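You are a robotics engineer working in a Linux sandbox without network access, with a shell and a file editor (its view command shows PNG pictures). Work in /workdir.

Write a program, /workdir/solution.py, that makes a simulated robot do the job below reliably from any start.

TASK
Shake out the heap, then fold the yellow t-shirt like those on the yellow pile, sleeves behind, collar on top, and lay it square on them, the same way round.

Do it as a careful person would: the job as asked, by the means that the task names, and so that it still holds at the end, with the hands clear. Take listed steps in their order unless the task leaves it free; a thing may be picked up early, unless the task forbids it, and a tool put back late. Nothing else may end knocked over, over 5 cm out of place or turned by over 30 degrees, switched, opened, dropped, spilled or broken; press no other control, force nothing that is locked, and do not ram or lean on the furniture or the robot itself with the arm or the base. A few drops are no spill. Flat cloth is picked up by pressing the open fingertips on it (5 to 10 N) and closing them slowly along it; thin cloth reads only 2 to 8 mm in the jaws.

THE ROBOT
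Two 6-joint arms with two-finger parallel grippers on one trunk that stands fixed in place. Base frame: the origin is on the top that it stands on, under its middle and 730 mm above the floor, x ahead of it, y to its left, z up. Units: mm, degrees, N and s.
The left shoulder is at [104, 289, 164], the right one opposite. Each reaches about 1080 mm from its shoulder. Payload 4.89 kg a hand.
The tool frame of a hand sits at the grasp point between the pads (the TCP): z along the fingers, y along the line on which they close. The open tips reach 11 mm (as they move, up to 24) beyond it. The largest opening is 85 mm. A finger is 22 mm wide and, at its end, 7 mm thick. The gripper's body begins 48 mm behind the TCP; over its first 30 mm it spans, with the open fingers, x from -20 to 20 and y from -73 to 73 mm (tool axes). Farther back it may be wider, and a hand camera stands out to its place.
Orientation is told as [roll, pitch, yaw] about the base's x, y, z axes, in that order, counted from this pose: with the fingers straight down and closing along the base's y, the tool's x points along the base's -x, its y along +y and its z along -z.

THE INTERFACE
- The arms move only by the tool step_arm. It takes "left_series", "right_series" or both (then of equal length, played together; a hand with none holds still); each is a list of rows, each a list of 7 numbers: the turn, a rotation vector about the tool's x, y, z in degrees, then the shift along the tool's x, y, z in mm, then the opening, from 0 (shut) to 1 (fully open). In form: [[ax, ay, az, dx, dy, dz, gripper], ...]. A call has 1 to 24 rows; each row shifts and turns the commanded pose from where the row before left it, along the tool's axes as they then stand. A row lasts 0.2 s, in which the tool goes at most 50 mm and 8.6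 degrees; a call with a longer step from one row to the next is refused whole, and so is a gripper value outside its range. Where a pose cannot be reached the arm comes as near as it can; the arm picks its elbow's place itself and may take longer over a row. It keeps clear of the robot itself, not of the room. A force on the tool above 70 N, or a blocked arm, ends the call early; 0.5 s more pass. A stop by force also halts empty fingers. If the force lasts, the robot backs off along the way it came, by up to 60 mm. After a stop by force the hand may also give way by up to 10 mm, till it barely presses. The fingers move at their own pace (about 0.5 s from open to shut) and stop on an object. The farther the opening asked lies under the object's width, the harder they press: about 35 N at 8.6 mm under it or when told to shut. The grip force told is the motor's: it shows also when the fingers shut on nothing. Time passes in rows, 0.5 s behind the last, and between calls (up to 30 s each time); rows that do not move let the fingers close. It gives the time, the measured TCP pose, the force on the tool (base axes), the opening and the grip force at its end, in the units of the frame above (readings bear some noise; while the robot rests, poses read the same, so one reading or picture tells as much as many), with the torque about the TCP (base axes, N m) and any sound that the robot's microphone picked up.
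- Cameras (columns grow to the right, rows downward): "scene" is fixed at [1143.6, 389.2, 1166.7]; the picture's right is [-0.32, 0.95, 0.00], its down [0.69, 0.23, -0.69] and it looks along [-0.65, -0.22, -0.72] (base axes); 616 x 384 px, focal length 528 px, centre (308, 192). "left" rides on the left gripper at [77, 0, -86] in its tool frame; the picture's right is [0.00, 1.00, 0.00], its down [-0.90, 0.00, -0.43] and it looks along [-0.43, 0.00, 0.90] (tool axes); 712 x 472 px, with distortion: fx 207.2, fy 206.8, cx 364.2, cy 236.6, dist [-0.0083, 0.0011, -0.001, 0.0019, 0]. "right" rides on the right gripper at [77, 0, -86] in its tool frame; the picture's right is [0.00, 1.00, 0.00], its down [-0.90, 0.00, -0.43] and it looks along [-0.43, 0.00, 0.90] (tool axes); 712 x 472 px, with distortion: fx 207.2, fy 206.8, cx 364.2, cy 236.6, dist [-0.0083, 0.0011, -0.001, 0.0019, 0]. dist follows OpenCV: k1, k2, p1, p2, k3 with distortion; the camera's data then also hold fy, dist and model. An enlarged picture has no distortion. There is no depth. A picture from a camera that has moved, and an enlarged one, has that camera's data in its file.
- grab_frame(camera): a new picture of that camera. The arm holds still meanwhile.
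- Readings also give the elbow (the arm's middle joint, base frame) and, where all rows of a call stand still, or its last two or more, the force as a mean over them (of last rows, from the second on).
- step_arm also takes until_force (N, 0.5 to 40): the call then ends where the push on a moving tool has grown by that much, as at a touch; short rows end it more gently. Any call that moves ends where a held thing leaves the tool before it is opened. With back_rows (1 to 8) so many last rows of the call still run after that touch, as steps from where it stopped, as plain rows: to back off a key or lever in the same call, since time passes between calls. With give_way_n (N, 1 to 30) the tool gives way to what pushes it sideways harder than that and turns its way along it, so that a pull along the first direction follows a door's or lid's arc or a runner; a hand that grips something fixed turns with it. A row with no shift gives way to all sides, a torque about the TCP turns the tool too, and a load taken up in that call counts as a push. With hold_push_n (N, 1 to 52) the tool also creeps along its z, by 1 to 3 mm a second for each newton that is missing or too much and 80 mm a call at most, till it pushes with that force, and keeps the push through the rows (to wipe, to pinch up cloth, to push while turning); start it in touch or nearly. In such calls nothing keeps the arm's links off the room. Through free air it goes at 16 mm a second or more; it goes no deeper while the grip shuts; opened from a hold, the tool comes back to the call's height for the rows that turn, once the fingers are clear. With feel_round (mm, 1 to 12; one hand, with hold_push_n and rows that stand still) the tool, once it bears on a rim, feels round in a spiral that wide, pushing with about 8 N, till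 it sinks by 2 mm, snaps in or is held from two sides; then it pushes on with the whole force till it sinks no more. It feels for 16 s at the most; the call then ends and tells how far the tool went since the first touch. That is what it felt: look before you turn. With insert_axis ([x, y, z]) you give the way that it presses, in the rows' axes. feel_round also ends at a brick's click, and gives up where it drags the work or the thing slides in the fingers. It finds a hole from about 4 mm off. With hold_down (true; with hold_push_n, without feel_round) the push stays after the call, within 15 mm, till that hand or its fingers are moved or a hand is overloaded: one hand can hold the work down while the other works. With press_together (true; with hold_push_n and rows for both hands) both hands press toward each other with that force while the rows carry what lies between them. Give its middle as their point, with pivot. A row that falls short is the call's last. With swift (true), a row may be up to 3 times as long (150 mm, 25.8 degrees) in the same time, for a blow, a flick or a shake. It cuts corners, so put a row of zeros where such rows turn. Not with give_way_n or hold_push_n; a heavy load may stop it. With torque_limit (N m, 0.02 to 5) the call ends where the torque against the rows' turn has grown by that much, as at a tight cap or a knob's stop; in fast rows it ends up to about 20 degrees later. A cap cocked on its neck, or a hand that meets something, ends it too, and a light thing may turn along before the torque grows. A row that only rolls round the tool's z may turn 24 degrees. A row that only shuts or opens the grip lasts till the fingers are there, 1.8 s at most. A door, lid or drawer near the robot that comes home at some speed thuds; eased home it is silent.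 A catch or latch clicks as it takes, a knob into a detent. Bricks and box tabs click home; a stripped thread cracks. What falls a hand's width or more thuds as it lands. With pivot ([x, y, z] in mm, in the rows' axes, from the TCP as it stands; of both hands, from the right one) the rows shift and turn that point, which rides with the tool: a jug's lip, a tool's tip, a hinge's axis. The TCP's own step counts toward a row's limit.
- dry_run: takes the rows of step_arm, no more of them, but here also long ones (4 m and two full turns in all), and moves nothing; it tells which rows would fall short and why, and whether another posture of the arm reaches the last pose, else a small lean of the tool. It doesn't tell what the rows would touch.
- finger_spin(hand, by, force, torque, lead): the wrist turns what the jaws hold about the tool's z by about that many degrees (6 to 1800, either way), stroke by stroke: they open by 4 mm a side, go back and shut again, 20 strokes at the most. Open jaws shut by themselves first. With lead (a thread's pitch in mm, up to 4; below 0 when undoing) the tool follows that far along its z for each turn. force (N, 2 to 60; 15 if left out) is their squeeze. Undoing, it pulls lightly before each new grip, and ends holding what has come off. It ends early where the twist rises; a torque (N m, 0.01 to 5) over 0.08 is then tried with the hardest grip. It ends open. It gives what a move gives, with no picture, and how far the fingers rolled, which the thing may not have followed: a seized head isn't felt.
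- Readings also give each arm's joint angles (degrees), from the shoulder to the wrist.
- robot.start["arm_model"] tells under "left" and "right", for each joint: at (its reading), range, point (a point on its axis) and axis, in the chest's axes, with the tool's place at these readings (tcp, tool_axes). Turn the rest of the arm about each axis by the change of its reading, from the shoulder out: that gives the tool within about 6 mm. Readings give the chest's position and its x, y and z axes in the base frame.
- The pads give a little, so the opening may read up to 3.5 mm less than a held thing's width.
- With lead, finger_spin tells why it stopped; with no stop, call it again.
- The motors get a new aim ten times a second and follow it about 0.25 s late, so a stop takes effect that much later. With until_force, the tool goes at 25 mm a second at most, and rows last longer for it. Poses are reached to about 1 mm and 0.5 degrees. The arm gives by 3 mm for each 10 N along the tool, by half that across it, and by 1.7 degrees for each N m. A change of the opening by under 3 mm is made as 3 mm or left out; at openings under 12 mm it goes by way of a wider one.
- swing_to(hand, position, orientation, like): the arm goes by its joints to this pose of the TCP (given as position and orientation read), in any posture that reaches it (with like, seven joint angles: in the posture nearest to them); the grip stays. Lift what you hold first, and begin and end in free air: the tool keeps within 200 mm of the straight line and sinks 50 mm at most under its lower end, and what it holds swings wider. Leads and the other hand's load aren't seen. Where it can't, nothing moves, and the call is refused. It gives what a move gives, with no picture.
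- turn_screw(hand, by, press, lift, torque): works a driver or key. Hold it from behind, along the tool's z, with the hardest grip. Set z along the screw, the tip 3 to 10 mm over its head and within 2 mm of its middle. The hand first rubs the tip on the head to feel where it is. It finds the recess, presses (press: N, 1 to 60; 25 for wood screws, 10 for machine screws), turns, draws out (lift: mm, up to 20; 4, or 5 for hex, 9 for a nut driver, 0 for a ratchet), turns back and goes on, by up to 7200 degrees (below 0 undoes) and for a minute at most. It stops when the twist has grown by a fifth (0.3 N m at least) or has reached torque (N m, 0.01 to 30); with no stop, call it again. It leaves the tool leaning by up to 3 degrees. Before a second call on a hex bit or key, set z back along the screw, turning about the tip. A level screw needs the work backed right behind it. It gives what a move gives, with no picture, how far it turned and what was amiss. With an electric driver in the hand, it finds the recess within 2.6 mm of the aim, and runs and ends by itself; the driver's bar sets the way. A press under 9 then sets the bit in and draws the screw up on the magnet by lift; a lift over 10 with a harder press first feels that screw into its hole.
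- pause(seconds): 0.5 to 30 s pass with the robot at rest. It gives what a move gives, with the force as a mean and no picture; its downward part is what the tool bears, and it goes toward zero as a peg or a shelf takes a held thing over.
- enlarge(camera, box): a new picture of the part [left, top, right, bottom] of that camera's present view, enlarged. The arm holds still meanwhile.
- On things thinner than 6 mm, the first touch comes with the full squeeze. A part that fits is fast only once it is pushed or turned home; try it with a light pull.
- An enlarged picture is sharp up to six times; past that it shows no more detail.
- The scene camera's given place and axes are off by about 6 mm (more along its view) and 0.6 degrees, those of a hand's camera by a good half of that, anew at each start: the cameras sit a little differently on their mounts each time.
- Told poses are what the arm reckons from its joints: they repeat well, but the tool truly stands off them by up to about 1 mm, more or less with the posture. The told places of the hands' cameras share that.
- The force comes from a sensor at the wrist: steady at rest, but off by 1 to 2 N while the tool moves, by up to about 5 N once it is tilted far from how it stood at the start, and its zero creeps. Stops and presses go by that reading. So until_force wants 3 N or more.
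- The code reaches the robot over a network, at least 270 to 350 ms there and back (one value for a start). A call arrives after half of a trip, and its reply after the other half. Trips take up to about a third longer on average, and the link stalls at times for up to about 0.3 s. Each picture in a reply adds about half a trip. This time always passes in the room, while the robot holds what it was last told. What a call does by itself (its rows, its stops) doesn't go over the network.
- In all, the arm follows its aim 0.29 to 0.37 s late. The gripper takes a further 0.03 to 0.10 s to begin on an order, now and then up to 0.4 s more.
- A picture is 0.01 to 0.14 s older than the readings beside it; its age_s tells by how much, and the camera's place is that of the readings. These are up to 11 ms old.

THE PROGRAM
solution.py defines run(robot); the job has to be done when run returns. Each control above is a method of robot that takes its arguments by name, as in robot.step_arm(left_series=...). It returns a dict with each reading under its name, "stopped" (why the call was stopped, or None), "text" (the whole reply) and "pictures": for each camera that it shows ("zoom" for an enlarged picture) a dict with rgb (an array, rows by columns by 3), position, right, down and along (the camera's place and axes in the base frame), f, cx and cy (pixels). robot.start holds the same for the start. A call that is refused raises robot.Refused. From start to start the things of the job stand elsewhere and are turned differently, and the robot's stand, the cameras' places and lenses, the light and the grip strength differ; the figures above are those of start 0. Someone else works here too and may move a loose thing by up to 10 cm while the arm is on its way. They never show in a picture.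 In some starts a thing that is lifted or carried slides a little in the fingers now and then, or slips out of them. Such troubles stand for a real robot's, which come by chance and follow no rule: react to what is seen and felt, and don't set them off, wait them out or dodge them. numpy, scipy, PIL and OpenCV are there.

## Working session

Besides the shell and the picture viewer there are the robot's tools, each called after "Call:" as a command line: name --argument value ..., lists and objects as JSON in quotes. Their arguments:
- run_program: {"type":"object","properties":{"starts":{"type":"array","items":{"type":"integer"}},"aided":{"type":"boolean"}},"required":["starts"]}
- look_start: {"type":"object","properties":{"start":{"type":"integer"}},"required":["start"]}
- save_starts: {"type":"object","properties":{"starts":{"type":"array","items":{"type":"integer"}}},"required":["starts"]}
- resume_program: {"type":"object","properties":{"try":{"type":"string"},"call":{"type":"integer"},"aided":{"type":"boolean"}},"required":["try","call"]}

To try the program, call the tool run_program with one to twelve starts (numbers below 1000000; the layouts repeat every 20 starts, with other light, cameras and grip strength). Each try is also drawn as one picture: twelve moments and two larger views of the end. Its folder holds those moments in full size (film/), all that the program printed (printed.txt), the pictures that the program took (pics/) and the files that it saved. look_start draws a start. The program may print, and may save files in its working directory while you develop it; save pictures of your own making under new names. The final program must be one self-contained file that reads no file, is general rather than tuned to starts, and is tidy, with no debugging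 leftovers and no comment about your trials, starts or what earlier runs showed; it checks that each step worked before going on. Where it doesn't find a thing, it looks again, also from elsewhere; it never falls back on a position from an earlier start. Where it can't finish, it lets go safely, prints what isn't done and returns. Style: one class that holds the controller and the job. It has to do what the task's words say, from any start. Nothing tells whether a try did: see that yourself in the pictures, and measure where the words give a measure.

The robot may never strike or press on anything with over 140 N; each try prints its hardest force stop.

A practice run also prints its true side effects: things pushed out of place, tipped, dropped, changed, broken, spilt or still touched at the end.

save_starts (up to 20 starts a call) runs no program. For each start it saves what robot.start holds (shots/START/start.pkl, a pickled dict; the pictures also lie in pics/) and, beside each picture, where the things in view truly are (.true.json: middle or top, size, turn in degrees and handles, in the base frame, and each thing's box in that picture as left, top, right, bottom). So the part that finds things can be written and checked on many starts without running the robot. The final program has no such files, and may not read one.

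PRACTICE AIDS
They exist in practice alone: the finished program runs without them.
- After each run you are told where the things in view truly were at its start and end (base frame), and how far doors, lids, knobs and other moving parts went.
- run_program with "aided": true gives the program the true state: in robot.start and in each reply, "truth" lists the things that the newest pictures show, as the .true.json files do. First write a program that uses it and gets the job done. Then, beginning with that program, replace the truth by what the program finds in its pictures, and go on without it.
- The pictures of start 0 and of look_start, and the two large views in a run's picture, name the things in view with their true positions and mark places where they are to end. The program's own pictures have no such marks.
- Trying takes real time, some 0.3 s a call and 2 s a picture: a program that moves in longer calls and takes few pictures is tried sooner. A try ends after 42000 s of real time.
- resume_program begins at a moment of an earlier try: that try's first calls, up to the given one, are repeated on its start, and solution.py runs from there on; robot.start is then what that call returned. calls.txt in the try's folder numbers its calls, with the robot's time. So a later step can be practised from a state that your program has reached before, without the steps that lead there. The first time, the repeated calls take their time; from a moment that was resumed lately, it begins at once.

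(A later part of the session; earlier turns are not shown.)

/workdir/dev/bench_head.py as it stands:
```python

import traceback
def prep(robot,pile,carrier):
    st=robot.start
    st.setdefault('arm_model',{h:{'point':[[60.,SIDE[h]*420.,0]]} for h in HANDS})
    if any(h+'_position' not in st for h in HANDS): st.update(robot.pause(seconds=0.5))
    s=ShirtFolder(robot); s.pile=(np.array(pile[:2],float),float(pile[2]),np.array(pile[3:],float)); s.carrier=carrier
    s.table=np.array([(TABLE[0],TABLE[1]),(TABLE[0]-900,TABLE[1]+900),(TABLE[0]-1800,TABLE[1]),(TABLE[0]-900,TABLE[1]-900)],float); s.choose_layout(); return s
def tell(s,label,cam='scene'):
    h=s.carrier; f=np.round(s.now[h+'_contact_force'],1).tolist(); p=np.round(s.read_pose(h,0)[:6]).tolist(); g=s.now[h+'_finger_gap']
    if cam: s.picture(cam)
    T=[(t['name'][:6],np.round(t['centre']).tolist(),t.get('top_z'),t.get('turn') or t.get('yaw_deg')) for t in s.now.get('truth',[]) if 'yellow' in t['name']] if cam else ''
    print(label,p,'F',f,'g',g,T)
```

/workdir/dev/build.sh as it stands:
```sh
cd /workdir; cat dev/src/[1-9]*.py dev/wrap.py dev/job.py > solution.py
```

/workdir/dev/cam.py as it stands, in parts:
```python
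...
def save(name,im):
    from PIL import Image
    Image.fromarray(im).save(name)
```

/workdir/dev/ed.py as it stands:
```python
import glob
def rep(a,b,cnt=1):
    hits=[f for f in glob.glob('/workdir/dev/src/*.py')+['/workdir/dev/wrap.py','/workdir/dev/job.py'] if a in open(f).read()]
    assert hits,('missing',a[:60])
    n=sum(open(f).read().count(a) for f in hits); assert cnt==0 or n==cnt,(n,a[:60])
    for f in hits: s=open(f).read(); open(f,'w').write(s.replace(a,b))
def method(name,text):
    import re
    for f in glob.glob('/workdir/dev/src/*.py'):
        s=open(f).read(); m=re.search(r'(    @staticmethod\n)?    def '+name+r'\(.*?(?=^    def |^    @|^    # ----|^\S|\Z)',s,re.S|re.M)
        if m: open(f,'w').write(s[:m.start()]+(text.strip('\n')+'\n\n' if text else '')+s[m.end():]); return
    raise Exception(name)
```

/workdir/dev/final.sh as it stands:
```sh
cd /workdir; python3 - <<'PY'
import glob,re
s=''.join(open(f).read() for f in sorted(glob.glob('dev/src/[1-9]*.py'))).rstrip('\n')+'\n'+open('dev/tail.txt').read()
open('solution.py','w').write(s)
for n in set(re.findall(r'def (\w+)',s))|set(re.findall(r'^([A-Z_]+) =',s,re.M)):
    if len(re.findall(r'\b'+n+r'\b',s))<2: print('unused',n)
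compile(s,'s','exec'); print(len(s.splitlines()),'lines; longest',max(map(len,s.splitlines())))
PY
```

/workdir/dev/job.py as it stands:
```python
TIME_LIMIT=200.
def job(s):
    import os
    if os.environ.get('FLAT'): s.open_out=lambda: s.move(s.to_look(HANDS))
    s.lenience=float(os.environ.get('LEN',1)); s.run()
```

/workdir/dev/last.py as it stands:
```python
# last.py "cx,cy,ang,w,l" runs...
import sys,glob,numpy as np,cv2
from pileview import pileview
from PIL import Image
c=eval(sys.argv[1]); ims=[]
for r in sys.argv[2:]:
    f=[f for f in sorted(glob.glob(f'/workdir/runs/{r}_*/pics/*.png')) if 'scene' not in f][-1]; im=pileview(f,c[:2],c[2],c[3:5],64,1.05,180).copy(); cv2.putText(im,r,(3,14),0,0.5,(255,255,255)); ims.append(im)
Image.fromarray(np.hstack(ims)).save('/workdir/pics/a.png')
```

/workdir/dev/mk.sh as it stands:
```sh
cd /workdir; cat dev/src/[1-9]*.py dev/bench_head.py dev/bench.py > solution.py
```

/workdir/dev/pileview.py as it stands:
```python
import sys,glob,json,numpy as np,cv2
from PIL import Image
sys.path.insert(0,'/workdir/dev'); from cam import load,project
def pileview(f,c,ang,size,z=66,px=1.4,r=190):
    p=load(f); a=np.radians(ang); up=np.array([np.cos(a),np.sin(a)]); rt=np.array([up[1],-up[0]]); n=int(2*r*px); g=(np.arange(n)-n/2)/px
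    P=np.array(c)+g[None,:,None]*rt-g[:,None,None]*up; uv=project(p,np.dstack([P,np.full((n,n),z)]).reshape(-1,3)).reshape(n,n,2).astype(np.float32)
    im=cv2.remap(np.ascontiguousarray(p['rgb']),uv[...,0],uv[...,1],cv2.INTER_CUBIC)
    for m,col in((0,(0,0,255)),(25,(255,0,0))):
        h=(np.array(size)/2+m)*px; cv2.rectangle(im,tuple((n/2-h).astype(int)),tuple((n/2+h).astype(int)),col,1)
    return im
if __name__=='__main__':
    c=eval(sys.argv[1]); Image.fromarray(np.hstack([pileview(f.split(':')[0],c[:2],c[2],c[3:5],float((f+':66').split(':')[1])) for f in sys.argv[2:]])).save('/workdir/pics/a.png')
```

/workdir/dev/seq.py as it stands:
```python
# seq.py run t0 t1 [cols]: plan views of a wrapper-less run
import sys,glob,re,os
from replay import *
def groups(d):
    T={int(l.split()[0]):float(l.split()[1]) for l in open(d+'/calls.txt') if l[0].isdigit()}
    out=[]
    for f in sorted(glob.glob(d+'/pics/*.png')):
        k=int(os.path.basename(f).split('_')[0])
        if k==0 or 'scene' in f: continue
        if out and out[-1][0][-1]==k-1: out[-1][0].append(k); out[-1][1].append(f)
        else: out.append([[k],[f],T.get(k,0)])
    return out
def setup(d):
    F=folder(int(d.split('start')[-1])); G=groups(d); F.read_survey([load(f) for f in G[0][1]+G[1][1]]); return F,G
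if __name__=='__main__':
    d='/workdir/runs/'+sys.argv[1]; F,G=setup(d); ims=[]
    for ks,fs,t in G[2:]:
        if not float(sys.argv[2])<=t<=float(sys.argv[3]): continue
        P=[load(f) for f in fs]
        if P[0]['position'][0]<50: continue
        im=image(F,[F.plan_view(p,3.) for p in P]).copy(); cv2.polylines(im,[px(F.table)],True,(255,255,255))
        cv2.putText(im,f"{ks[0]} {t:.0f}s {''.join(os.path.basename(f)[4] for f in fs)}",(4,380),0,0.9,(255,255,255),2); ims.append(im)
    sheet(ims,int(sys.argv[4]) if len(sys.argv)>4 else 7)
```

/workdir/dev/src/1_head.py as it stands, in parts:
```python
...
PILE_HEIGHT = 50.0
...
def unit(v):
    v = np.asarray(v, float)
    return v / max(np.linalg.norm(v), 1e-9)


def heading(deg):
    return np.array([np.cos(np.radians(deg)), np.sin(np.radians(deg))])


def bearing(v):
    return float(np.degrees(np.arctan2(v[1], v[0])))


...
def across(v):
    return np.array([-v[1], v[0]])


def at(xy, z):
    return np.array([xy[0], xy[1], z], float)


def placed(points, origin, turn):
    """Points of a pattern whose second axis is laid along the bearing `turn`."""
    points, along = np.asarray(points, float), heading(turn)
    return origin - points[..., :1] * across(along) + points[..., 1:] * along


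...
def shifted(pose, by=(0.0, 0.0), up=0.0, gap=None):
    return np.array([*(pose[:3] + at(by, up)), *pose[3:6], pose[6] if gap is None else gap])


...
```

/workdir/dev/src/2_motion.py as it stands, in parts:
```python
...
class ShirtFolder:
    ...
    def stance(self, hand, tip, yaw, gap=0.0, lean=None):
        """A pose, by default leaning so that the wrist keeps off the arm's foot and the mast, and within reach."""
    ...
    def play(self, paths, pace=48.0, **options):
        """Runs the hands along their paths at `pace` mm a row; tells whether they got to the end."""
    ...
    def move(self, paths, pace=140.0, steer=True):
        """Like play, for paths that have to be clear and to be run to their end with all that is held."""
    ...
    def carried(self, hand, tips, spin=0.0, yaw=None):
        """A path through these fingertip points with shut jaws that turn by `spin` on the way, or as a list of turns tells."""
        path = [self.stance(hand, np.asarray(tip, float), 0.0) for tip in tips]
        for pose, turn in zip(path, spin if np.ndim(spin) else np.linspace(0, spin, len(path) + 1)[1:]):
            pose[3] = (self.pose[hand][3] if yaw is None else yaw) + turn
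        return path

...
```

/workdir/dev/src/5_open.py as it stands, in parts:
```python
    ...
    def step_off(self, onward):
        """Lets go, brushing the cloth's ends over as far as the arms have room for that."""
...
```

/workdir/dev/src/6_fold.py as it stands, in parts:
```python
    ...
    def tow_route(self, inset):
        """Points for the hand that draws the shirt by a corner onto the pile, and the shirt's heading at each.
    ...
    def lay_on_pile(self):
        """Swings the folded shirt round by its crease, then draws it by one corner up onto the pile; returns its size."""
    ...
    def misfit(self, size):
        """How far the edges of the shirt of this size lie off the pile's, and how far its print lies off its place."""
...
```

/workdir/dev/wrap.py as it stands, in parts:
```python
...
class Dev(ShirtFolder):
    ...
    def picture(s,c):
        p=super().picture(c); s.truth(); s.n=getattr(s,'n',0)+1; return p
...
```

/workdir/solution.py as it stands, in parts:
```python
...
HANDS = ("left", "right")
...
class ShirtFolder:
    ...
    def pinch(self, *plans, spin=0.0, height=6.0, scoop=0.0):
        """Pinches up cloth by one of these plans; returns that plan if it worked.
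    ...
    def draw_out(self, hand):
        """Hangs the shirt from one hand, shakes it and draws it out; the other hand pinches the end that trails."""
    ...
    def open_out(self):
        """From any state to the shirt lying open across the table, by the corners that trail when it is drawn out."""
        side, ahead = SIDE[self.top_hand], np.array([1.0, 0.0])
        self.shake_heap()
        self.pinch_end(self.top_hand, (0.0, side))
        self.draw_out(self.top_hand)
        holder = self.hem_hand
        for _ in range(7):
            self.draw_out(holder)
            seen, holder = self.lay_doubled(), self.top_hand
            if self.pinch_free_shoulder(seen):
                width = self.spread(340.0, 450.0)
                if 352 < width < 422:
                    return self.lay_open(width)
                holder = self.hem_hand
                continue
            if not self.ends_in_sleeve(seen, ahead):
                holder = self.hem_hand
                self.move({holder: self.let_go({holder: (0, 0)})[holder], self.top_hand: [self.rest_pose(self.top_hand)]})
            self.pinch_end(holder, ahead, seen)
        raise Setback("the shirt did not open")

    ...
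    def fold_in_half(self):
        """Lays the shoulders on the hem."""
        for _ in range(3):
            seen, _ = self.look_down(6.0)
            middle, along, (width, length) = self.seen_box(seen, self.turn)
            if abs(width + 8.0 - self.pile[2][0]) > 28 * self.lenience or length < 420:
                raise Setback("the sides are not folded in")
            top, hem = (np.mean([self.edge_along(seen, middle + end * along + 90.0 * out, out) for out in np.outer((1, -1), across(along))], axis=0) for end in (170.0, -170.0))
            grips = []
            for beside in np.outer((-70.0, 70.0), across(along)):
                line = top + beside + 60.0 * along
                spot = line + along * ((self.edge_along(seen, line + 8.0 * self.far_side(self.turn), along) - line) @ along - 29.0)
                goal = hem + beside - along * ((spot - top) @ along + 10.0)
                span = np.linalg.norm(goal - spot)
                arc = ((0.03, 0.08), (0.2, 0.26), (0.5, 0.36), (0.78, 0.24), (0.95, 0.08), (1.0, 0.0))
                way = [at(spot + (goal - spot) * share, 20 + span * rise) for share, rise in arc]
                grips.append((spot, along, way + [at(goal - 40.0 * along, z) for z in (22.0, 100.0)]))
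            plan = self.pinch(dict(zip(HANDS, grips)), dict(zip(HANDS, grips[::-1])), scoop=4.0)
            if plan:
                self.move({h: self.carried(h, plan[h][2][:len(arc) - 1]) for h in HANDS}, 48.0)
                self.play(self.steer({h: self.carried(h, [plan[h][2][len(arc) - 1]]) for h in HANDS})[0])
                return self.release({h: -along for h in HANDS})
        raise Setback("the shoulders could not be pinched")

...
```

View /workdir/pics/a.png

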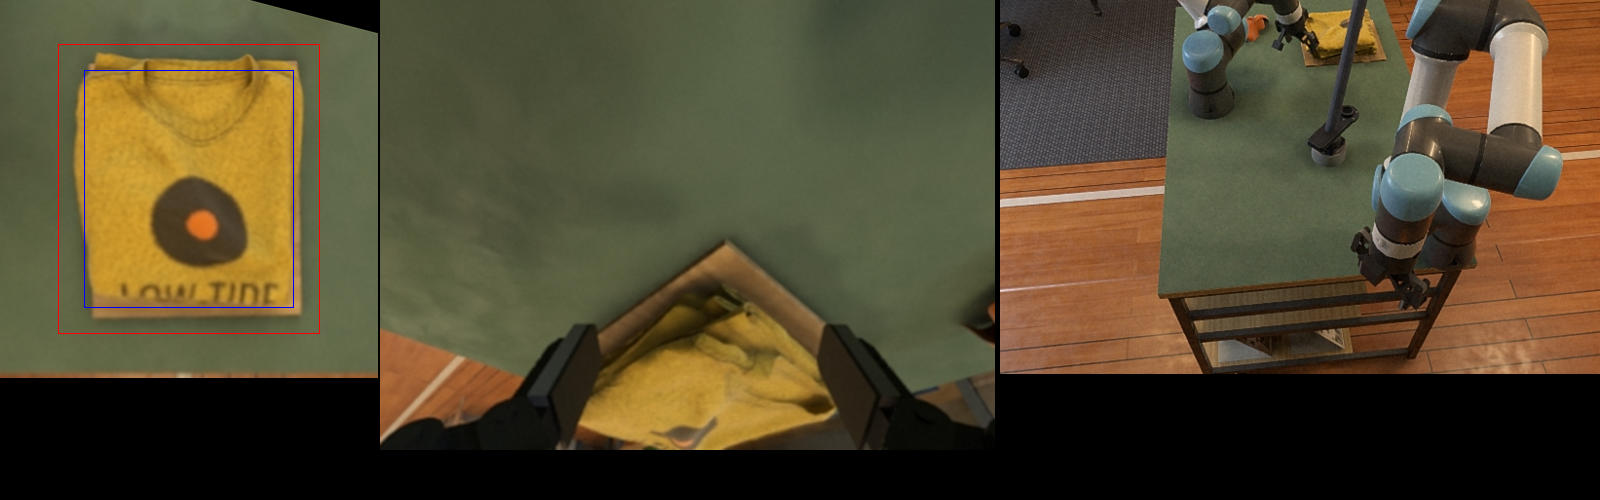

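```bash
cd /workdir/dev; cat > bench.py <<'EOF'
TABLE=(618,-50)
def run(robot):
    s=prep(robot,(-439,-281,-45,199,226),'right'); hand=s.carrier; size=np.array([211.,230.]); inset=size[::-1]/2-(32.,22.)
    tow,bends=s.tow_route(inset); tow=np.array(tow); d=np.linalg.norm(tow[:,:2]-tow[-1,:2],axis=1)
    tow[:,2]=np.interp(d,[0,60,125,200,300,400],[72,110,145,145,105,25])
    s.move({hand:s.carried(hand,list(tow),bends)},36.); tell(s,'towed')
    s.step_off({hand:-heading(s.pile[1])}); tell(s,'off')
    robot.enlarge(camera='scene',box=[285,0,405,75])
    c,a,_=s.pile
    for p in [(75,-85),(0,-90),(-75,-85),(0,-10),(0,70)]:
        over=s.stance(hand,at(placed(p,c,a),115.),a,60.)
        s.move({hand:[shifted(over,up=15),shifted(over,up=-15)]}); s.play({hand:[shifted(over,up=-75)]},10.,until_force=6.); tell(s,f'pat{p}',None)
        s.move({hand:[shifted(over,up=15)]}); tell(s,'up')
    robot.enlarge(camera='scene',box=[285,0,405,75])
    print(s.misfit(size)); tell(s,'end',hand)
EOF
sh mk.sh
```

```text
(no output)
```

Call:
resume_program --try "025_start113" --call 97 --aided true

```text
start 113: the program ran to its end; ended at 249 s after 30 calls; force stops 0; side effects: none; picture: runs/030_start113/film.png
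truly, at the start (base frame, mm): yellow band t-shirt middle [269.0, 8.0, 35.0], its own corners (two of the hem, then the upper outer ends) [[201.0, -35.0, 2.0], [252.0, 24.0, 1.0], [340.0, -62.0, 1.0], [177.0, 32.0, 3.0]], the middle of its top edge [375.0, 20.0, 2.0], 17% lying open
truly, at the end (base frame, mm): yellow band t-shirt middle [-436.0, -275.0, 62.0], its own corners (two of the hem, then the upper outer ends) [[-335.0, -339.0, 58.0], [-378.0, -390.0, 56.0], [-372.0, -249.0, 68.0], [-421.0, -246.0, 60.0]], the middle of its top edge [-357.0, -358.0, 59.0], 27% lying open; folded yellow band t-shirt middle [-440.0, -276.0, 40.0], turned -133.0 degrees; folded yellow band t-shirt middle [-448.0, -277.0, 19.0], turned -135.0 degrees; shirt board middle [-445.0, -280.0, 5.0], turned -134.0 degrees
towed [-567.0, -280.0, 72.0, 40.0, -0.0, 0.0] F [1.4, -1.0, 0.2] g 5.2 [('yellow', [-435.0, -276.0, 64.0], 91.0, None), ('folded', [-440.0, -276.0, 40.0], None, None), ('folded', [-448.0, -277.0, 19.0], None, None)]
off [-603.0, -246.0, 148.0, 40.0, -0.0, 0.0] F [-0.5, -0.8, -0.5] g 50.5 [('yellow', [-435.0, -276.0, 63.0], 90.0, None), ('folded', [-440.0, -276.0, 40.0], None, None), ('folded', [-448.0, -277.0, 19.0], None, None)]
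pat(75, -85) [-553.0, -277.0, 54.0, 315.0, 0.0, 0.0] F [-0.7, -0.9, 2.7] g 60.8 
up [-551.0, -274.0, 129.0, 315.0, -0.0, -0.0] F [0.1, -0.5, -0.7] g 60.5 [('yellow', [-435.0, -276.0, 63.0], 89.0, None), ('folded', [-440.0, -276.0, 40.0], None, None), ('folded', [-448.0, -277.0, 19.0], None, None)]
pat(0, -90) [-503.0, -217.0, 55.0, 315.0, -0.0, -0.0] F [-0.4, 0.0, 3.7] g 60.8 
up [-502.0, -218.0, 129.0, 315.0, 0.0, 0.0] F [0.1, 0.0, -0.8] g 60.5 [('yellow', [-435.0, -276.0, 62.0], 88.0, None), ('folded', [-440.0, -276.0, 40.0], None, None), ('folded', [-448.0, -277.0, 19.0], None, None)]
pat(-75, -85) [-446.0, -169.0, 54.0, 315.0, -3.0, 2.0] F [0.3, -0.1, 3.4] g 61.2 
up [-446.0, -169.0, 129.0, 315.0, -16.0, 17.0] F [0.6, 0.5, 1.1] g 60.8 [('yellow', [-436.0, -275.0, 62.0], 87.0, None), ('folded', [-440.0, -276.0, 40.0], None, None), ('folded', [-448.0, -277.0, 19.0], None, None)]
pat(0, -10) [-445.0, -274.0, 57.0, 315.0, 1.0, 0.0] F [1.9, -0.3, 5.1] g 51.2 
up [-447.0, -274.0, 128.0, 315.0, 0.0, -0.0] F [0.1, -0.5, -0.5] g 60.5 [('yellow', [-436.0, -275.0, 62.0], 86.0, None), ('folded', [-440.0, -276.0, 40.0], None, None), ('folded', [-448.0, -277.0, 19.0], None, None)]
pat(0, 70) [-391.0, -330.0, 53.0, 315.0, 0.0, -0.0] F [0.5, -0.6, 3.0] g 60.8 
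up [-388.0, -330.0, 129.0, 315.0, 0.0, 0.0] F [0.1, 0.1, -0.5] g 60.8 [('yellow', [-436.0, -275.0, 62.0], 86.0, None), ('folded', [-440.0, -276.0, 40.0], None, None), ('folded', [-448.0, -277.0, 19.0], None, None)]
(np.float64(5.15180361560904), np.float64(9.449517894038413))
end [-471.0, -222.0, 304.0, 120.0, 2.0, -3.0] F [-0.1, -0.5, -0.5] g 84.8 [('yellow', [-436.0, -275.0, 62.0], 86.0, None), ('folded', [-440.0, -276.0, 40.0], None, None), ('folded', [-448.0, -277.0, 19.0], None, None)]
```

```bash
cd /workdir/dev; python3 - <<'EOF'
import glob,numpy as np
from PIL import Image
from pileview import pileview
fs=sorted(glob.glob('/workdir/runs/030*/pics/*.png')); r=[f for f in fs if 'right' in f and '/000' not in f]; zs=[f for f in fs if 'zoom' in f]; print(zs)
S=Image.new('RGB',(1600,400)); S.paste(Image.fromarray(pileview(r[0],(-439,-281),-45,(199,226),64,1.05,180)),(0,0))
for i,f in enumerate(zs): z=Image.open(f); z.thumbnail((600,500)); S.paste(z,(390+i*605,0))
S.save('/workdir/pics/a.png')
EOF
```

```text
['/workdir/runs/030_start113/pics/131_zoom.png', '/workdir/runs/030_start113/pics/152_zoom.png']
```

View /workdir/pics/a.png

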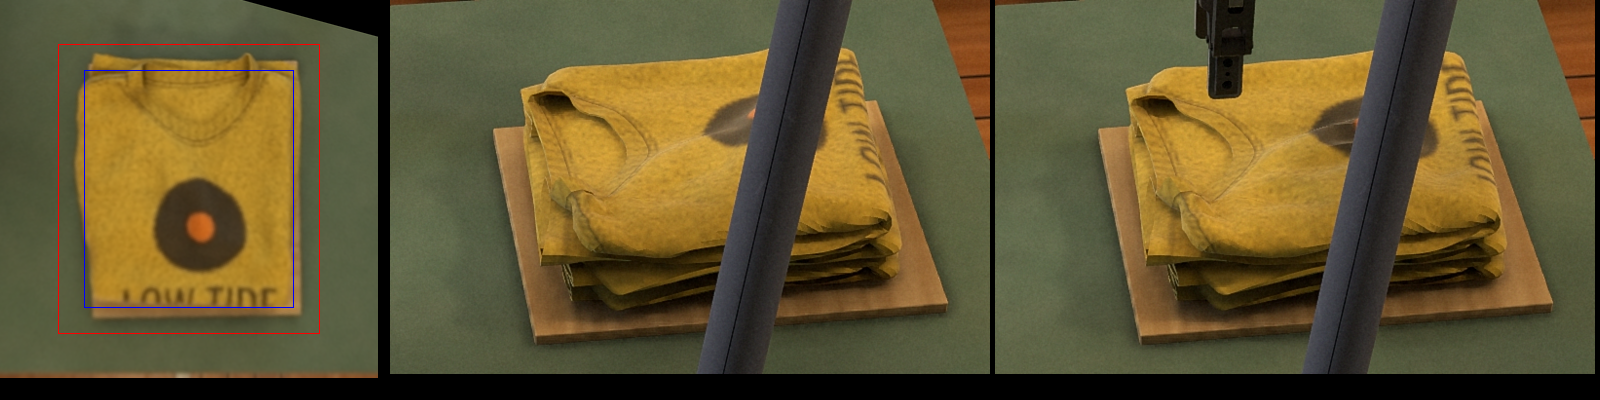

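```bash
cd /workdir/dev; python3 -c "
from ed import *
rep('[0, 110, 300, 400], PILE_HEIGHT + np.array([22, 42, 48, -25]))','[0, 60, 125, 200, 300, 400], PILE_HEIGHT + np.array([22, 58, 90, 90, 55, -25]))')"
sed -n 78,104p ../runs/025_start109/calls.txt | tr '\n' ';'
cat > bench.py <<'EOF'
TABLE=(650,16)
def shear(s,label,cam):
    s.picture(cam)
    for t in s.now['truth']:
        if t['name'].startswith('yellow'):
            h=np.array(t['own_corners'])[:2,:2]; c=np.array(t['corners'])[:,:2]; n=np.array(t['neck'][:2]); m=np.array(t['centre'][:2]); u=unit(h.mean(0)-m)
            print(label,'centre',t['centre'],'hem dir',round(bearing(u)),'neck off',round((n-m)@-across(u)),'top',t['top_z'],'sides',np.linalg.norm(c-np.roll(c,1,0),axis=1).round())
        elif t['name'].startswith('folded') and t['centre'][2]>30: print('   pile',t['centre'],t['yaw'])
def run(robot):
    s=prep(robot,(-148,515,-136,204,225),'left'); hand=s.carrier; print(s.corner,s.lane,s.turn)
    route=s.tow_route
    def tr(inset):
        r=route(inset); print(np.round(r[0]).tolist(),np.round(r[1])); return r
    s.tow_route=tr; off=s.step_off
    def so(on):
        off(on); shear(s,'step_off',list(on)[0])
    s.step_off=so; shear(s,'before','right')
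    print(s.misfit(s.lay_on_pile())); shear(s,'end',hand)
EOF
sh mk.sh
```

```text
78 157.5 s step_arm;79 160.2 s step_arm;80 165.5 s step_arm;81 167.0 s step_arm;82 167.4 s dry_run;83 170.3 s step_arm;84 173.0 s step_arm;85 176.0 s step_arm;86 177.4 s step_arm;87 177.7 s grab_frame;88 179.2 s step_arm;89 182.2 s step_arm;90 182.4 s grab_frame;91 182.9 s grab_frame;92 184.8 s dry_run;93 188.5 s step_arm;94 191.2 s step_arm;95 197.1 s step_arm;96 198.4 s step_arm;97 200.8 s step_arm;98 203.2 s step_arm;99 208.9 s step_arm;100 211.5 s step_arm;101 211.9 s dry_run;102 214.4 s step_arm;103 216.6 s step_arm;104 216.8 s grab_frame;
```

Call:
resume_program --try "025_start109" --call 89 --aided true

```text
start 109: the program ran to its end; ended at 220 s after 20 calls; force stops 0; side effects: none; picture: runs/031_start109/film.png
truly, at the start (base frame, mm): yellow band t-shirt middle [213.0, -245.0, 35.0], its own corners (two of the hem, then the upper outer ends) [[151.0, -192.0, 2.0], [223.0, -224.0, 1.0], [166.0, -333.0, 1.0], [209.0, -150.0, 3.0]], the middle of its top edge [254.0, -343.0, 2.0], 17% lying open
truly, at the end (base frame, mm): yellow band t-shirt middle [-142.0, 518.0, 63.0], its own corners (two of the hem, then the upper outer ends) [[-195.0, 398.0, 59.0], [-259.0, 461.0, 58.0], [-110.0, 463.0, 72.0], [-80.0, 495.0, 60.0]], the middle of its top edge [-228.0, 446.0, 56.0], 27% lying open; shirt board middle [-151.0, 520.0, 5.0], turned 136.0 degrees; orange cloth middle [-448.0, 350.0, 19.0], its own corners [[-405.0, 441.0, 1.0], [-487.0, 422.0, 1.0], [-442.0, 306.0, 23.0], [-394.0, 366.0, 1.0]], 22% lying open
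1.0 171.86989764584402 90.0
before centre [231.0, -127.0, 14.0] hem dir -92 neck off -3 top 39.0 sides [213. 200. 216. 194.]
[[59.0, 191.0, 25.0], [-15.0, 201.0, 25.0], [-89.0, 212.0, 25.0], [-124.0, 261.0, 42.0], [-149.0, 313.0, 84.0], [-169.0, 367.0, 114.0], [-183.0, 423.0, 133.0], [-190.0, 481.0, 140.0], [-186.0, 539.0, 133.0], [-170.0, 593.0, 106.0], [-138.0, 639.0, 72.0]] [  0.   0.   0. -18. -32. -43. -53. -62. -71. -81. -95.]
step_off centre [173.0, 180.0, 14.0] hem dir -51 neck off -1 top 45.0 sides [211. 201. 213. 185.]
   pile [-146.0, 514.0, 40.0] 138.0
step_off centre [-142.0, 518.0, 63.0] hem dir -134 neck off 12 top 87.0 sides [223. 199. 227. 192.]
   pile [-146.0, 515.0, 40.0] 138.0
(np.float64(8.225406973061865), np.float64(17.14009787327196))
end centre [-142.0, 518.0, 63.0] hem dir -134 neck off 12 top 87.0 sides [223. 199. 227. 192.]
   pile [-146.0, 515.0, 40.0] 138.0
```

```bash
cd /workdir/dev; python3 last.py "(-148,515,-136,204,225)" 031
```

```text
(no output)
```

View /workdir/pics/a.png

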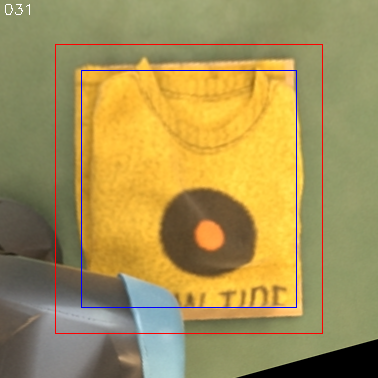

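```bash
cd /workdir/dev; sh final.sh; python3 seq.py 025_start112 0 2000 9; cp ../pics/a.png ../pics/b.png; python3 seq.py 025_start110 0 2000 9; python3 -c "
from PIL import Image
a,b=Image.open('/workdir/pics/b.png'),Image.open('/workdir/pics/a.png'); S=Image.new('RGB',(a.width,a.height+b.height)); S.paste(a,(0,0)); S.paste(b,(0,a.height)); S.save('/workdir/pics/a.png')"; sed -n 55,115p ../runs/025_start112/calls.txt | cut -d' ' -f1,2,4 | tr '\n' ';'
```

```text
unused __init__
1154 lines; longest 178
55 125.6 step_arm;56 126.0 grab_frame;57 126.5 grab_frame;58 129.5 step_arm;59 132.5 step_arm;60 134.6 step_arm;61 138.0 step_arm;62 140.3 step_arm;63 142.4 step_arm;64 142.7 grab_frame;65 143.2 grab_frame;66 146.2 step_arm;67 149.2 step_arm;68 152.3 step_arm;69 155.7 step_arm;70 158.7 step_arm;71 161.7 step_arm;72 162.0 grab_frame;73 162.5 grab_frame;74 165.5 step_arm;75 168.3 step_arm;76 172.2 step_arm;77 174.5 step_arm;78 176.3 step_arm;79 176.7 grab_frame;80 177.1 grab_frame;81 178.4 dry_run;82 179.2 dry_run;83 182.7 step_arm;84 186.4 step_arm;85 190.0 step_arm;86 193.2 step_arm;87 195.0 step_arm;88 197.7 step_arm;89 198.8 step_arm;90 199.2 grab_frame;91 199.7 grab_frame;92 201.1 step_arm;93 201.4 grab_frame;94 201.9 grab_frame;95 203.8 step_arm;96 206.6 step_arm;97 208.9 step_arm;98 211.3 step_arm;99 213.1 step_arm;100 215.1 step_arm;101 217.9 step_arm;102 220.8 step_arm;103 223.8 step_arm;104 227.6 step_arm;105 227.9 grab_frame;106 230.3 step_arm;107 233.1 step_arm;108 235.1 step_arm;109 237.7 step_arm;110 241.2 step_arm;111 241.6 grab_frame;112 244.0 step_arm;113 246.7 step_arm;114 248.9 step_arm;115 251.5 step_arm;
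```

View /workdir/pics/a.png

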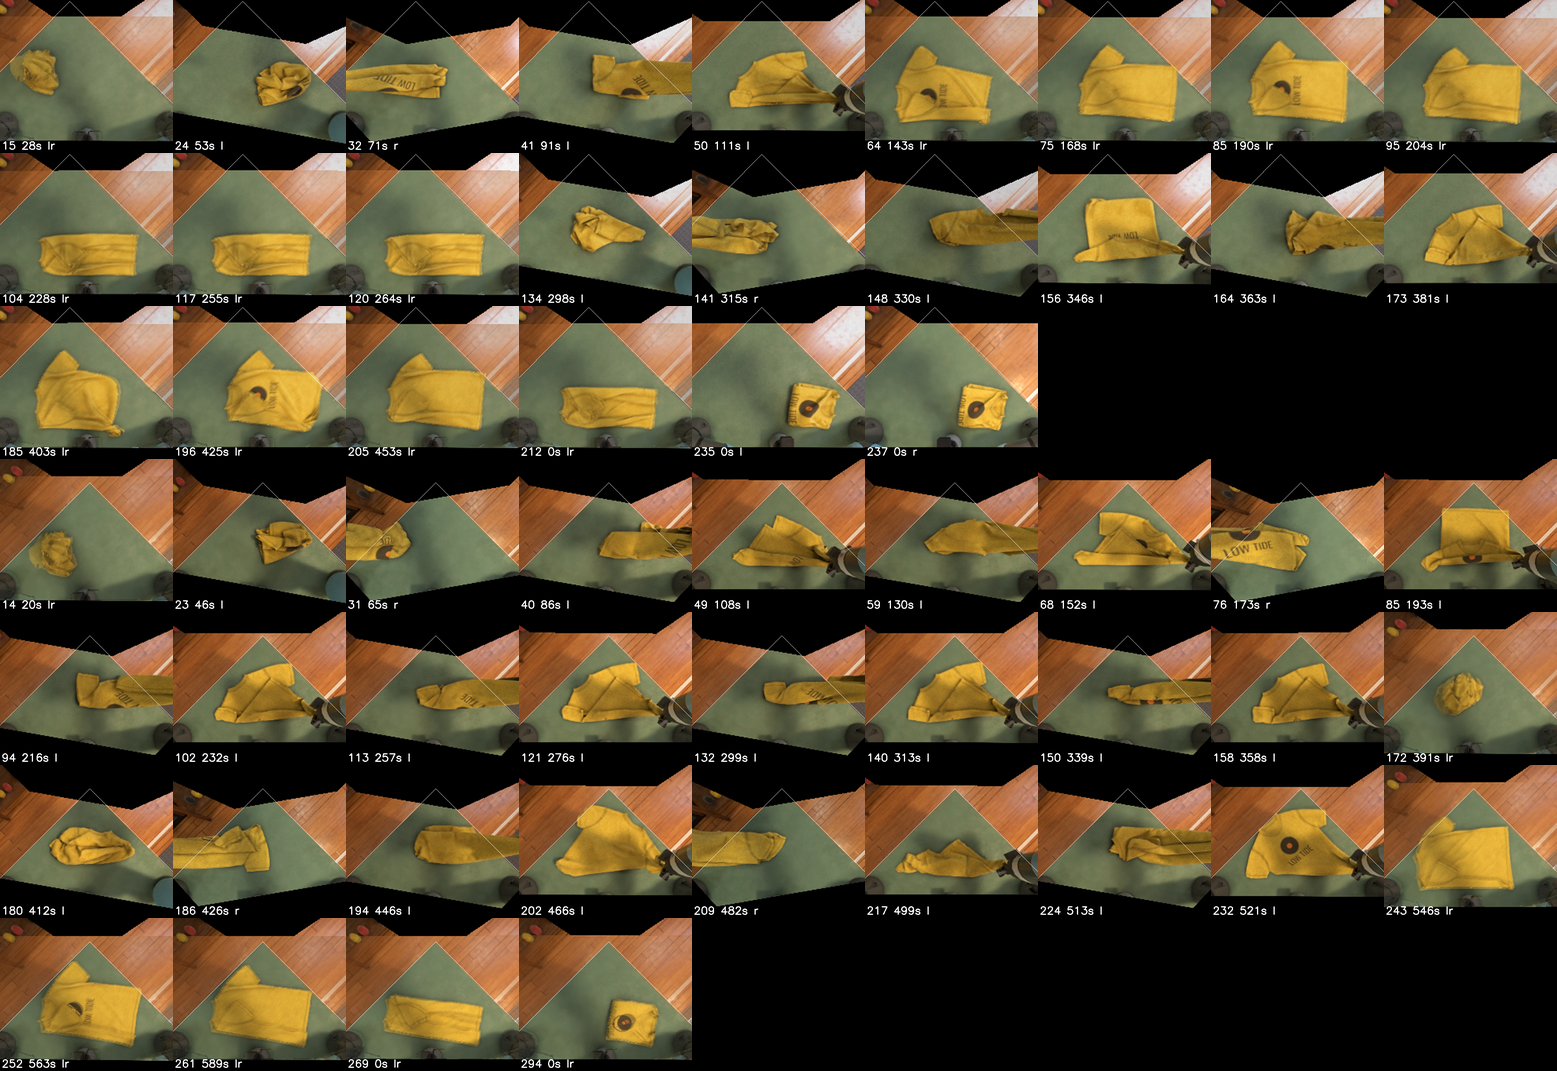

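```bash
cd /workdir/dev; cat > p.py <<'EOF'
from ed import *
rep('''        """Lays the shoulders on the hem."""
        for _ in range(3):
''','''        """Lays the shoulders on the hem; where they cannot be had at their edge, it takes them farther in."""
        for depth in (29.0, 41.0, 53.0):
''')
rep('''@ along - 29.0)
''','''@ along - depth)
''')
rep('''            plan = self.pinch(dict(zip(HANDS, grips)), dict(zip(HANDS, grips[::-1])), scoop=4.0)
''','''            try:
                plan = self.pinch(dict(zip(HANDS, grips)), dict(zip(HANDS, grips[::-1])), scoop=4.0)
            except Setback:
                continue
''')
rep('''        holder = self.hem_hand
        for _ in range(7):
''','''        holder, missed = self.hem_hand, False
        for _ in range(7):
''')
rep('''                holder = self.hem_hand
                continue
''','''                if missed:
                    self.draw_out(self.top_hand)
                holder, missed = self.hem_hand, not missed
                continue
''')
EOF
python3 p.py; sh build.sh; (LEN=3 timeout 280 python3 fake.py 3 | cut -c1-120; grep -E "CRASH|Error" /tmp/fake/3/log.txt | head) & (LEN=3 FLAT=up timeout 280 python3 fake.py 12 | cut -c1-120 | uniq;  grep -E "CRASH|Error|layout|result|half" /tmp/fake/12/log.txt | cut -c1-150 | head -12); wait; sh final.sh; cp ../solution.py final_032.py; grep -cE "Dev|truth|open\(.*'" ../solution.py; diff final_025.py final_032.py
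```

```text
Setback: the shirt lies up to 70 mm off square on the pile.
Setback: the shirt does not lie open.
Not done: the shirt does not lie neatly folded and square on the pile.
12 sim 206s real 28s box [221. 516.] [377. 744.] []
layout [235,-15] 90
    view 5 fold_in_half #14 #15
[11|78.9] fold_in_half   l[174,210,6,0,-24,-4] F0 g50.0/0 r[314,218,6,180,-36,-4] F0 g50.0/0
[11|81.6] fold_in_half PINCH  l[171,185,2,0,-24,-4] F0 g4.0/0 r[310,193,2,180,-36,-4] F0 g4.0/0
[12|86.7] fold_in_half   l[185,-206,53,0,0,0] F0 g4.0/0 r[325,-214,54,180,-16,-16] F0 g4.0/0
[12|88.0] fold_in_half   l[186,-227,20,0,0,-16] F0 g4.0/0 r[326,-235,20,180,-17,-17] F0 g4.0/0
[12|93.1] fold_in_half   l[359,190,475,0,-4,0] F0 g85.0/0 r[359,-190,475,0,-4,0] F0 g85.0/0
result (70,11)
layout [235,-15] 90
layout [235,-15] 90
layout [235,-15] 90
layout [235,-15] 90
Setback: the shirt does not lie open.
Setback: the shirt did not open.
Not done: the shirt does not lie neatly folded and square on the pile.
3 sim 411s real 59s box [ 22. 431.] [412. 838.] []
unused __init__
1159 lines; longest 178
0
810c810
<         holder = self.hem_hand
---
>         holder, missed = self.hem_hand, False
818c818,820
<                 holder = self.hem_hand
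---
>                 if missed:
>                     self.draw_out(self.top_hand)
>                 holder, missed = self.hem_hand, not missed
985,986c987,988
<         """Lays the shoulders on the hem."""
<         for _ in range(3):
---
>         """Lays the shoulders on the hem; where they cannot be had at their edge, it takes them farther in."""
>         for depth in (29.0, 41.0, 53.0):
995c997
<                 spot = line + along * ((self.edge_along(seen, line + 8.0 * self.far_side(self.turn), along) - line) @ along - 29.0)
---
>                 spot = line + along * ((self.edge_along(seen, line + 8.0 * self.far_side(self.turn), along) - line) @ along - depth)
1001c1003,1006
<             plan = self.pinch(dict(zip(HANDS, grips)), dict(zip(HANDS, grips[::-1])), scoop=4.0)
---
>             try:
>                 plan = self.pinch(dict(zip(HANDS, grips)), dict(zip(HANDS, grips[::-1])), scoop=4.0)
>             except Setback:
>                 continue
1035c1040
<         heights = np.interp(np.linalg.norm(tips - goal, axis=1), [0, 110, 300, 400], PILE_HEIGHT + np.array([22, 42, 48, -25]))
---
>         heights = np.interp(np.linalg.norm(tips - goal, axis=1), [0, 60, 125, 200, 300, 400], PILE_HEIGHT + np.array([22, 58, 90, 90, 55, -25]))
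```

Call:
run_program --starts '[207,201,202,206,212,213,200,203,204,205,209,219]' --aided false

```text
start 207: the program ran to its end; ended at 217 s after 105 calls; force stops 0; side effects: none; picture: runs/032_start207/film.png
truly, at the start (base frame, mm): yellow band t-shirt middle [180.0, -155.0, 35.0], its own corners (two of the hem, then the upper outer ends) [[110.0, -115.0, 2.0], [186.0, -133.0, 1.0], [150.0, -251.0, 1.0], [159.0, -63.0, 3.0]], the middle of its top edge [239.0, -244.0, 2.0], 17% lying open
truly, at the end (base frame, mm): yellow band t-shirt middle [-189.0, 522.0, 63.0], its own corners (two of the hem, then the upper outer ends) [[-241.0, 414.0, 60.0], [-294.0, 458.0, 63.0], [-159.0, 474.0, 72.0], [-147.0, 495.0, 59.0]], the middle of its top edge [-275.0, 439.0, 58.0], 25% lying open; folded yellow band t-shirt middle [-207.0, 511.0, 40.0], turned 137.0 degrees; folded yellow band t-shirt middle [-207.0, 518.0, 19.0], turned 135.0 degrees; shirt board middle [-211.0, 515.0, 5.0], turned 136.0 degrees; orange cloth middle [-519.0, 350.0, 19.0], its own corners [[-476.0, 441.0, 1.0], [-558.0, 422.0, 1.0], [-513.0, 306.0, 23.0], [-464.0, 366.0, 1.0]], 22% lying open
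Done: the shirt lies folded on the pile.

start 201: the program ran to its end; ended at 372 s after 166 calls; force stops 0; side effects: none; picture: runs/032_start201/film.png
truly, at the start (base frame, mm): yellow band t-shirt middle [352.0, 51.0, 35.0], its own corners (two of the hem, then the upper outer ends) [[293.0, -5.0, 2.0], [332.0, 63.0, 1.0], [434.0, -5.0, 1.0], [257.0, 57.0, 3.0]], the middle of its top edge [453.0, 82.0, 2.0], 17% lying open
truly, at the end (base frame, mm): yellow band t-shirt middle [-461.0, -281.0, 65.0], its own corners (two of the hem, then the upper outer ends) [[-338.0, -338.0, 60.0], [-433.0, -410.0, 58.0], [-406.0, -262.0, 66.0], [-502.0, -248.0, 58.0]], the middle of its top edge [-384.0, -359.0, 61.0], 26% lying open; folded yellow band t-shirt middle [-454.0, -293.0, 40.0], turned -134.0 degrees; folded yellow band t-shirt middle [-462.0, -293.0, 19.0], turned -136.0 degrees; shirt board middle [-460.0, -297.0, 5.0], turned -135.0 degrees
Done: the shirt lies folded on the pile.

start 202: the program ran to its end; ended at 242 s after 114 calls; force stops 0; side effects: none; picture: runs/032_start202/film.png
truly, at the start (base frame, mm): yellow band t-shirt middle [348.0, 211.0, 35.0], its own corners (two of the hem, then the upper outer ends) [[291.0, 154.0, 2.0], [329.0, 223.0, 1.0], [432.0, 156.0, 1.0], [254.0, 215.0, 3.0]], the middle of its top edge [449.0, 244.0, 2.0], 17% lying open
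truly, at the end (base frame, mm): yellow band t-shirt middle [-334.0, -164.0, 63.0], its own corners (two of the hem, then the upper outer ends) [[-205.0, -209.0, 65.0], [-250.0, -271.0, 57.0], [-296.0, -157.0, 71.0], [-343.0, -120.0, 72.0]], the middle of its top edge [-250.0, -234.0, 58.0], 29% lying open; shirt board middle [-339.0, -177.0, 5.0], turned -131.0 degrees
Done: the shirt lies folded on the pile.

start 206: the program ran to its end; ended at 309 s after 141 calls; force stops 0; side effects: none; picture: runs/032_start206/film.png
truly, at the start (base frame, mm): yellow band t-shirt middle [298.0, 10.0, 35.0], its own corners (two of the hem, then the upper outer ends) [[224.0, -24.0, 2.0], [283.0, 28.0, 1.0], [358.0, -70.0, 1.0], [211.0, 46.0, 3.0]], the middle of its top edge [404.0, 6.0, 2.0], 17% lying open
truly, at the end (base frame, mm): yellow band t-shirt middle [-451.0, -276.0, 65.0], its own corners (two of the hem, then the upper outer ends) [[-300.0, -280.0, 57.0], [-376.0, -383.0, 60.0], [-421.0, -232.0, 68.0], [-472.0, -264.0, 59.0]], the middle of its top edge [-353.0, -324.0, 57.0], 27% lying open; folded yellow band t-shirt middle [-444.0, -283.0, 40.0], turned -122.0 degrees; folded yellow band t-shirt middle [-452.0, -285.0, 19.0], turned -125.0 degrees; shirt board middle [-448.0, -288.0, 5.0], turned -124.0 degrees
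Done: the shirt lies folded on the pile.

start 212: the program ran to its end; ended at 245 s after 117 calls; force stops 0; side effects: none; picture: runs/032_start212/film.png
truly, at the start (base frame, mm): yellow band t-shirt middle [337.0, 233.0, 35.0], its own corners (two of the hem, then the upper outer ends) [[293.0, 165.0, 2.0], [315.0, 240.0, 1.0], [431.0, 198.0, 1.0], [244.0, 216.0, 3.0]], the middle of its top edge [428.0, 287.0, 2.0], 17% lying open
truly, at the end (base frame, mm): yellow band t-shirt middle [-380.0, -129.0, 63.0], its own corners (two of the hem, then the upper outer ends) [[-258.0, -205.0, 60.0], [-328.0, -243.0, 56.0], [-332.0, -122.0, 79.0], [-354.0, -72.0, 60.0]], the middle of its top edge [-314.0, -221.0, 57.0], 27% lying open; folded yellow band t-shirt middle [-368.0, -139.0, 40.0], turned -143.0 degrees; folded yellow band t-shirt middle [-376.0, -138.0, 19.0], turned -146.0 degrees; shirt board middle [-373.0, -142.0, 5.0], turned -144.0 degrees
Done: the shirt lies folded on the pile.

start 213: the program ran to its end; ended at 218 s after 102 calls; force stops 0; side effects: none; picture: runs/032_start213/film.png
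truly, at the start (base frame, mm): yellow band t-shirt middle [269.0, 9.0, 35.0], its own corners (two of the hem, then the upper outer ends) [[201.0, -35.0, 2.0], [252.0, 24.0, 1.0], [340.0, -62.0, 1.0], [177.0, 32.0, 3.0]], the middle of its top edge [375.0, 20.0, 2.0], 17% lying open
truly, at the end (base frame, mm): yellow band t-shirt middle [-441.0, -270.0, 63.0], its own corners (two of the hem, then the upper outer ends) [[-306.0, -321.0, 61.0], [-367.0, -369.0, 56.0], [-376.0, -248.0, 70.0], [-466.0, -224.0, 61.0]], the middle of its top edge [-347.0, -338.0, 59.0], 27% lying open; folded yellow band t-shirt middle [-440.0, -276.0, 40.0], turned -133.0 degrees; folded yellow band t-shirt middle [-448.0, -277.0, 19.0], turned -135.0 degrees; shirt board middle [-445.0, -281.0, 5.0], turned -134.0 degrees
Done: the shirt lies folded on the pile.

start 200: the program ran to its end; ended at 204 s after 104 calls; force stops 0; side effects: none; picture: runs/032_start200/film.png
truly, at the start (base frame, mm): yellow band t-shirt middle [338.0, 51.0, 35.0], its own corners (two of the hem, then the upper outer ends) [[266.0, 15.0, 2.0], [323.0, 68.0, 1.0], [402.0, -27.0, 1.0], [250.0, 84.0, 3.0]], the middle of its top edge [445.0, 51.0, 2.0], 17% lying open
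truly, at the end (base frame, mm): yellow band t-shirt middle [198.0, -206.0, 29.0], its own corners (two of the hem, then the upper outer ends) [[289.0, -270.0, 11.0], [200.0, -309.0, 10.0], [213.0, -178.0, 43.0], [139.0, -139.0, 1.0]], the middle of its top edge [169.0, -151.0, 60.0], 18% lying open
Setback: the cloth slipped out of the fingers.
Setback: a hand did not arrive.
Setback: a hand did not arrive.
Setback: a hand did not arrive.
Setback: a hand did not arrive.
Setback: a hand did not arrive.
Setback: a hand did not arrive.
Setback: a hand did not arrive.
Setback: a hand did not arrive.
Setback: a hand did not arrive.
Setback: a hand did not arrive.
Setback: a hand did not arrive.
Not done: the shirt does not lie neatly folded and square on the pile.

start 203: the program ran to its end; ended at 221 s after 108 calls; force stops 0; side effects: none; picture: runs/032_start203/film.png
truly, at the start (base frame, mm): yellow band t-shirt middle [386.0, 165.0, 35.0], its own corners (two of the hem, then the upper outer ends) [[318.0, 121.0, 2.0], [369.0, 181.0, 1.0], [457.0, 94.0, 1.0], [294.0, 189.0, 3.0]], the middle of its top edge [491.0, 176.0, 2.0], 17% lying open
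truly, at the end (base frame, mm): yellow band t-shirt middle [-384.0, -140.0, 64.0], its own corners (two of the hem, then the upper outer ends) [[-268.0, -198.0, 60.0], [-336.0, -247.0, 57.0], [-331.0, -130.0, 76.0], [-366.0, -92.0, 61.0]], the middle of its top edge [-300.0, -222.0, 60.0], 25% lying open; folded yellow band t-shirt middle [-380.0, -148.0, 40.0], turned -141.0 degrees; folded yellow band t-shirt middle [-388.0, -148.0, 19.0], turned -143.0 degrees; shirt board middle [-386.0, -152.0, 5.0], turned -142.0 degrees
Done: the shirt lies folded on the pile.

start 204: the program ran to its end; ended at 511 s after 240 calls; force stops 0; side effects: none; picture: runs/032_start204/film.png
truly, at the start (base frame, mm): yellow band t-shirt middle [248.0, 34.0, 35.0], its own corners (two of the hem, then the upper outer ends) [[197.0, -28.0, 2.0], [227.0, 44.0, 1.0], [337.0, -12.0, 1.0], [153.0, 28.0, 3.0]], the middle of its top edge [345.0, 77.0, 2.0], 17% lying open
truly, at the end (base frame, mm): yellow band t-shirt middle [-463.0, -280.0, 63.0], its own corners (two of the hem, then the upper outer ends) [[-351.0, -341.0, 62.0], [-383.0, -383.0, 58.0], [-399.0, -248.0, 74.0], [-494.0, -254.0, 55.0]], the middle of its top edge [-372.0, -349.0, 64.0], 26% lying open; folded yellow band t-shirt middle [-454.0, -293.0, 40.0], turned -134.0 degrees; folded yellow band t-shirt middle [-462.0, -293.0, 19.0], turned -136.0 degrees; shirt board middle [-460.0, -297.0, 5.0], turned -135.0 degrees
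Setback: some of the cloth sticks out of the fold.
Done: the shirt lies folded on the pile.

start 205: the program ran to its end; ended at 319 s after 146 calls; force stops 0; side effects: none; picture: runs/032_start205/film.png
truly, at the start (base frame, mm): yellow band t-shirt middle [279.0, 225.0, 35.0], its own corners (two of the hem, then the upper outer ends) [[232.0, 159.0, 2.0], [257.0, 233.0, 1.0], [371.0, 186.0, 1.0], [185.0, 213.0, 3.0]], the middle of its top edge [373.0, 275.0, 2.0], 17% lying open
truly, at the end (base frame, mm): yellow band t-shirt middle [-408.0, -175.0, 65.0], its own corners (two of the hem, then the upper outer ends) [[-282.0, -220.0, 57.0], [-367.0, -299.0, 57.0], [-368.0, -142.0, 70.0], [-430.0, -182.0, 61.0]], the middle of its top edge [-313.0, -229.0, 62.0], 26% lying open; folded yellow band t-shirt middle [-419.0, -187.0, 40.0], turned -134.0 degrees; folded yellow band t-shirt middle [-427.0, -187.0, 19.0], turned -136.0 degrees; shirt board middle [-424.0, -191.0, 5.0], turned -135.0 degrees
Done: the shirt lies folded on the pile.

start 209: the program ran to its end; ended at 229 s after 106 calls; force stops 0; side effects: none; picture: runs/032_start209/film.png
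truly, at the start (base frame, mm): yellow band t-shirt middle [213.0, -245.0, 35.0], its own corners (two of the hem, then the upper outer ends) [[151.0, -192.0, 2.0], [223.0, -224.0, 1.0], [166.0, -333.0, 1.0], [209.0, -150.0, 3.0]], the middle of its top edge [254.0, -343.0, 2.0], 17% lying open
truly, at the end (base frame, mm): yellow band t-shirt middle [-152.0, 521.0, 64.0], its own corners (two of the hem, then the upper outer ends) [[-196.0, 405.0, 59.0], [-263.0, 462.0, 56.0], [-131.0, 531.0, 55.0], [-148.0, 532.0, 62.0]], the middle of its top edge [-228.0, 432.0, 58.0], 26% lying open; folded yellow band t-shirt middle [-146.0, 515.0, 40.0], turned 138.0 degrees; folded yellow band t-shirt middle [-147.0, 522.0, 19.0], turned 135.0 degrees; shirt board middle [-151.0, 520.0, 5.0], turned 136.0 degrees; orange cloth middle [-448.0, 350.0, 19.0], its own corners [[-405.0, 441.0, 1.0], [-487.0, 422.0, 1.0], [-442.0, 306.0, 23.0], [-394.0, 366.0, 1.0]], 22% lying open
Done: the shirt lies folded on the pile.

start 219: the program ran to its end; ended at 361 s after 171 calls; force stops 0; side effects: none; picture: runs/032_start219/film.png
truly, at the start (base frame, mm): yellow band t-shirt middle [274.0, 18.0, 35.0], its own corners (two of the hem, then the upper outer ends) [[238.0, -55.0, 2.0], [251.0, 22.0, 1.0], [371.0, -6.0, 1.0], [183.0, -9.0, 3.0]], the middle of its top edge [358.0, 83.0, 2.0], 18% lying open
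truly, at the end (base frame, mm): yellow band t-shirt middle [-459.0, -279.0, 63.0], its own corners (two of the hem, then the upper outer ends) [[-356.0, -344.0, 60.0], [-410.0, -397.0, 60.0], [-403.0, -259.0, 72.0], [-427.0, -214.0, 61.0]], the middle of its top edge [-370.0, -359.0, 61.0], 27% lying open; folded yellow band t-shirt middle [-454.0, -293.0, 40.0], turned -134.0 degrees; folded yellow band t-shirt middle [-462.0, -293.0, 19.0], turned -136.0 degrees; shirt board middle [-460.0, -297.0, 5.0], turned -135.0 degrees
Done: the shirt lies folded on the pile.
```

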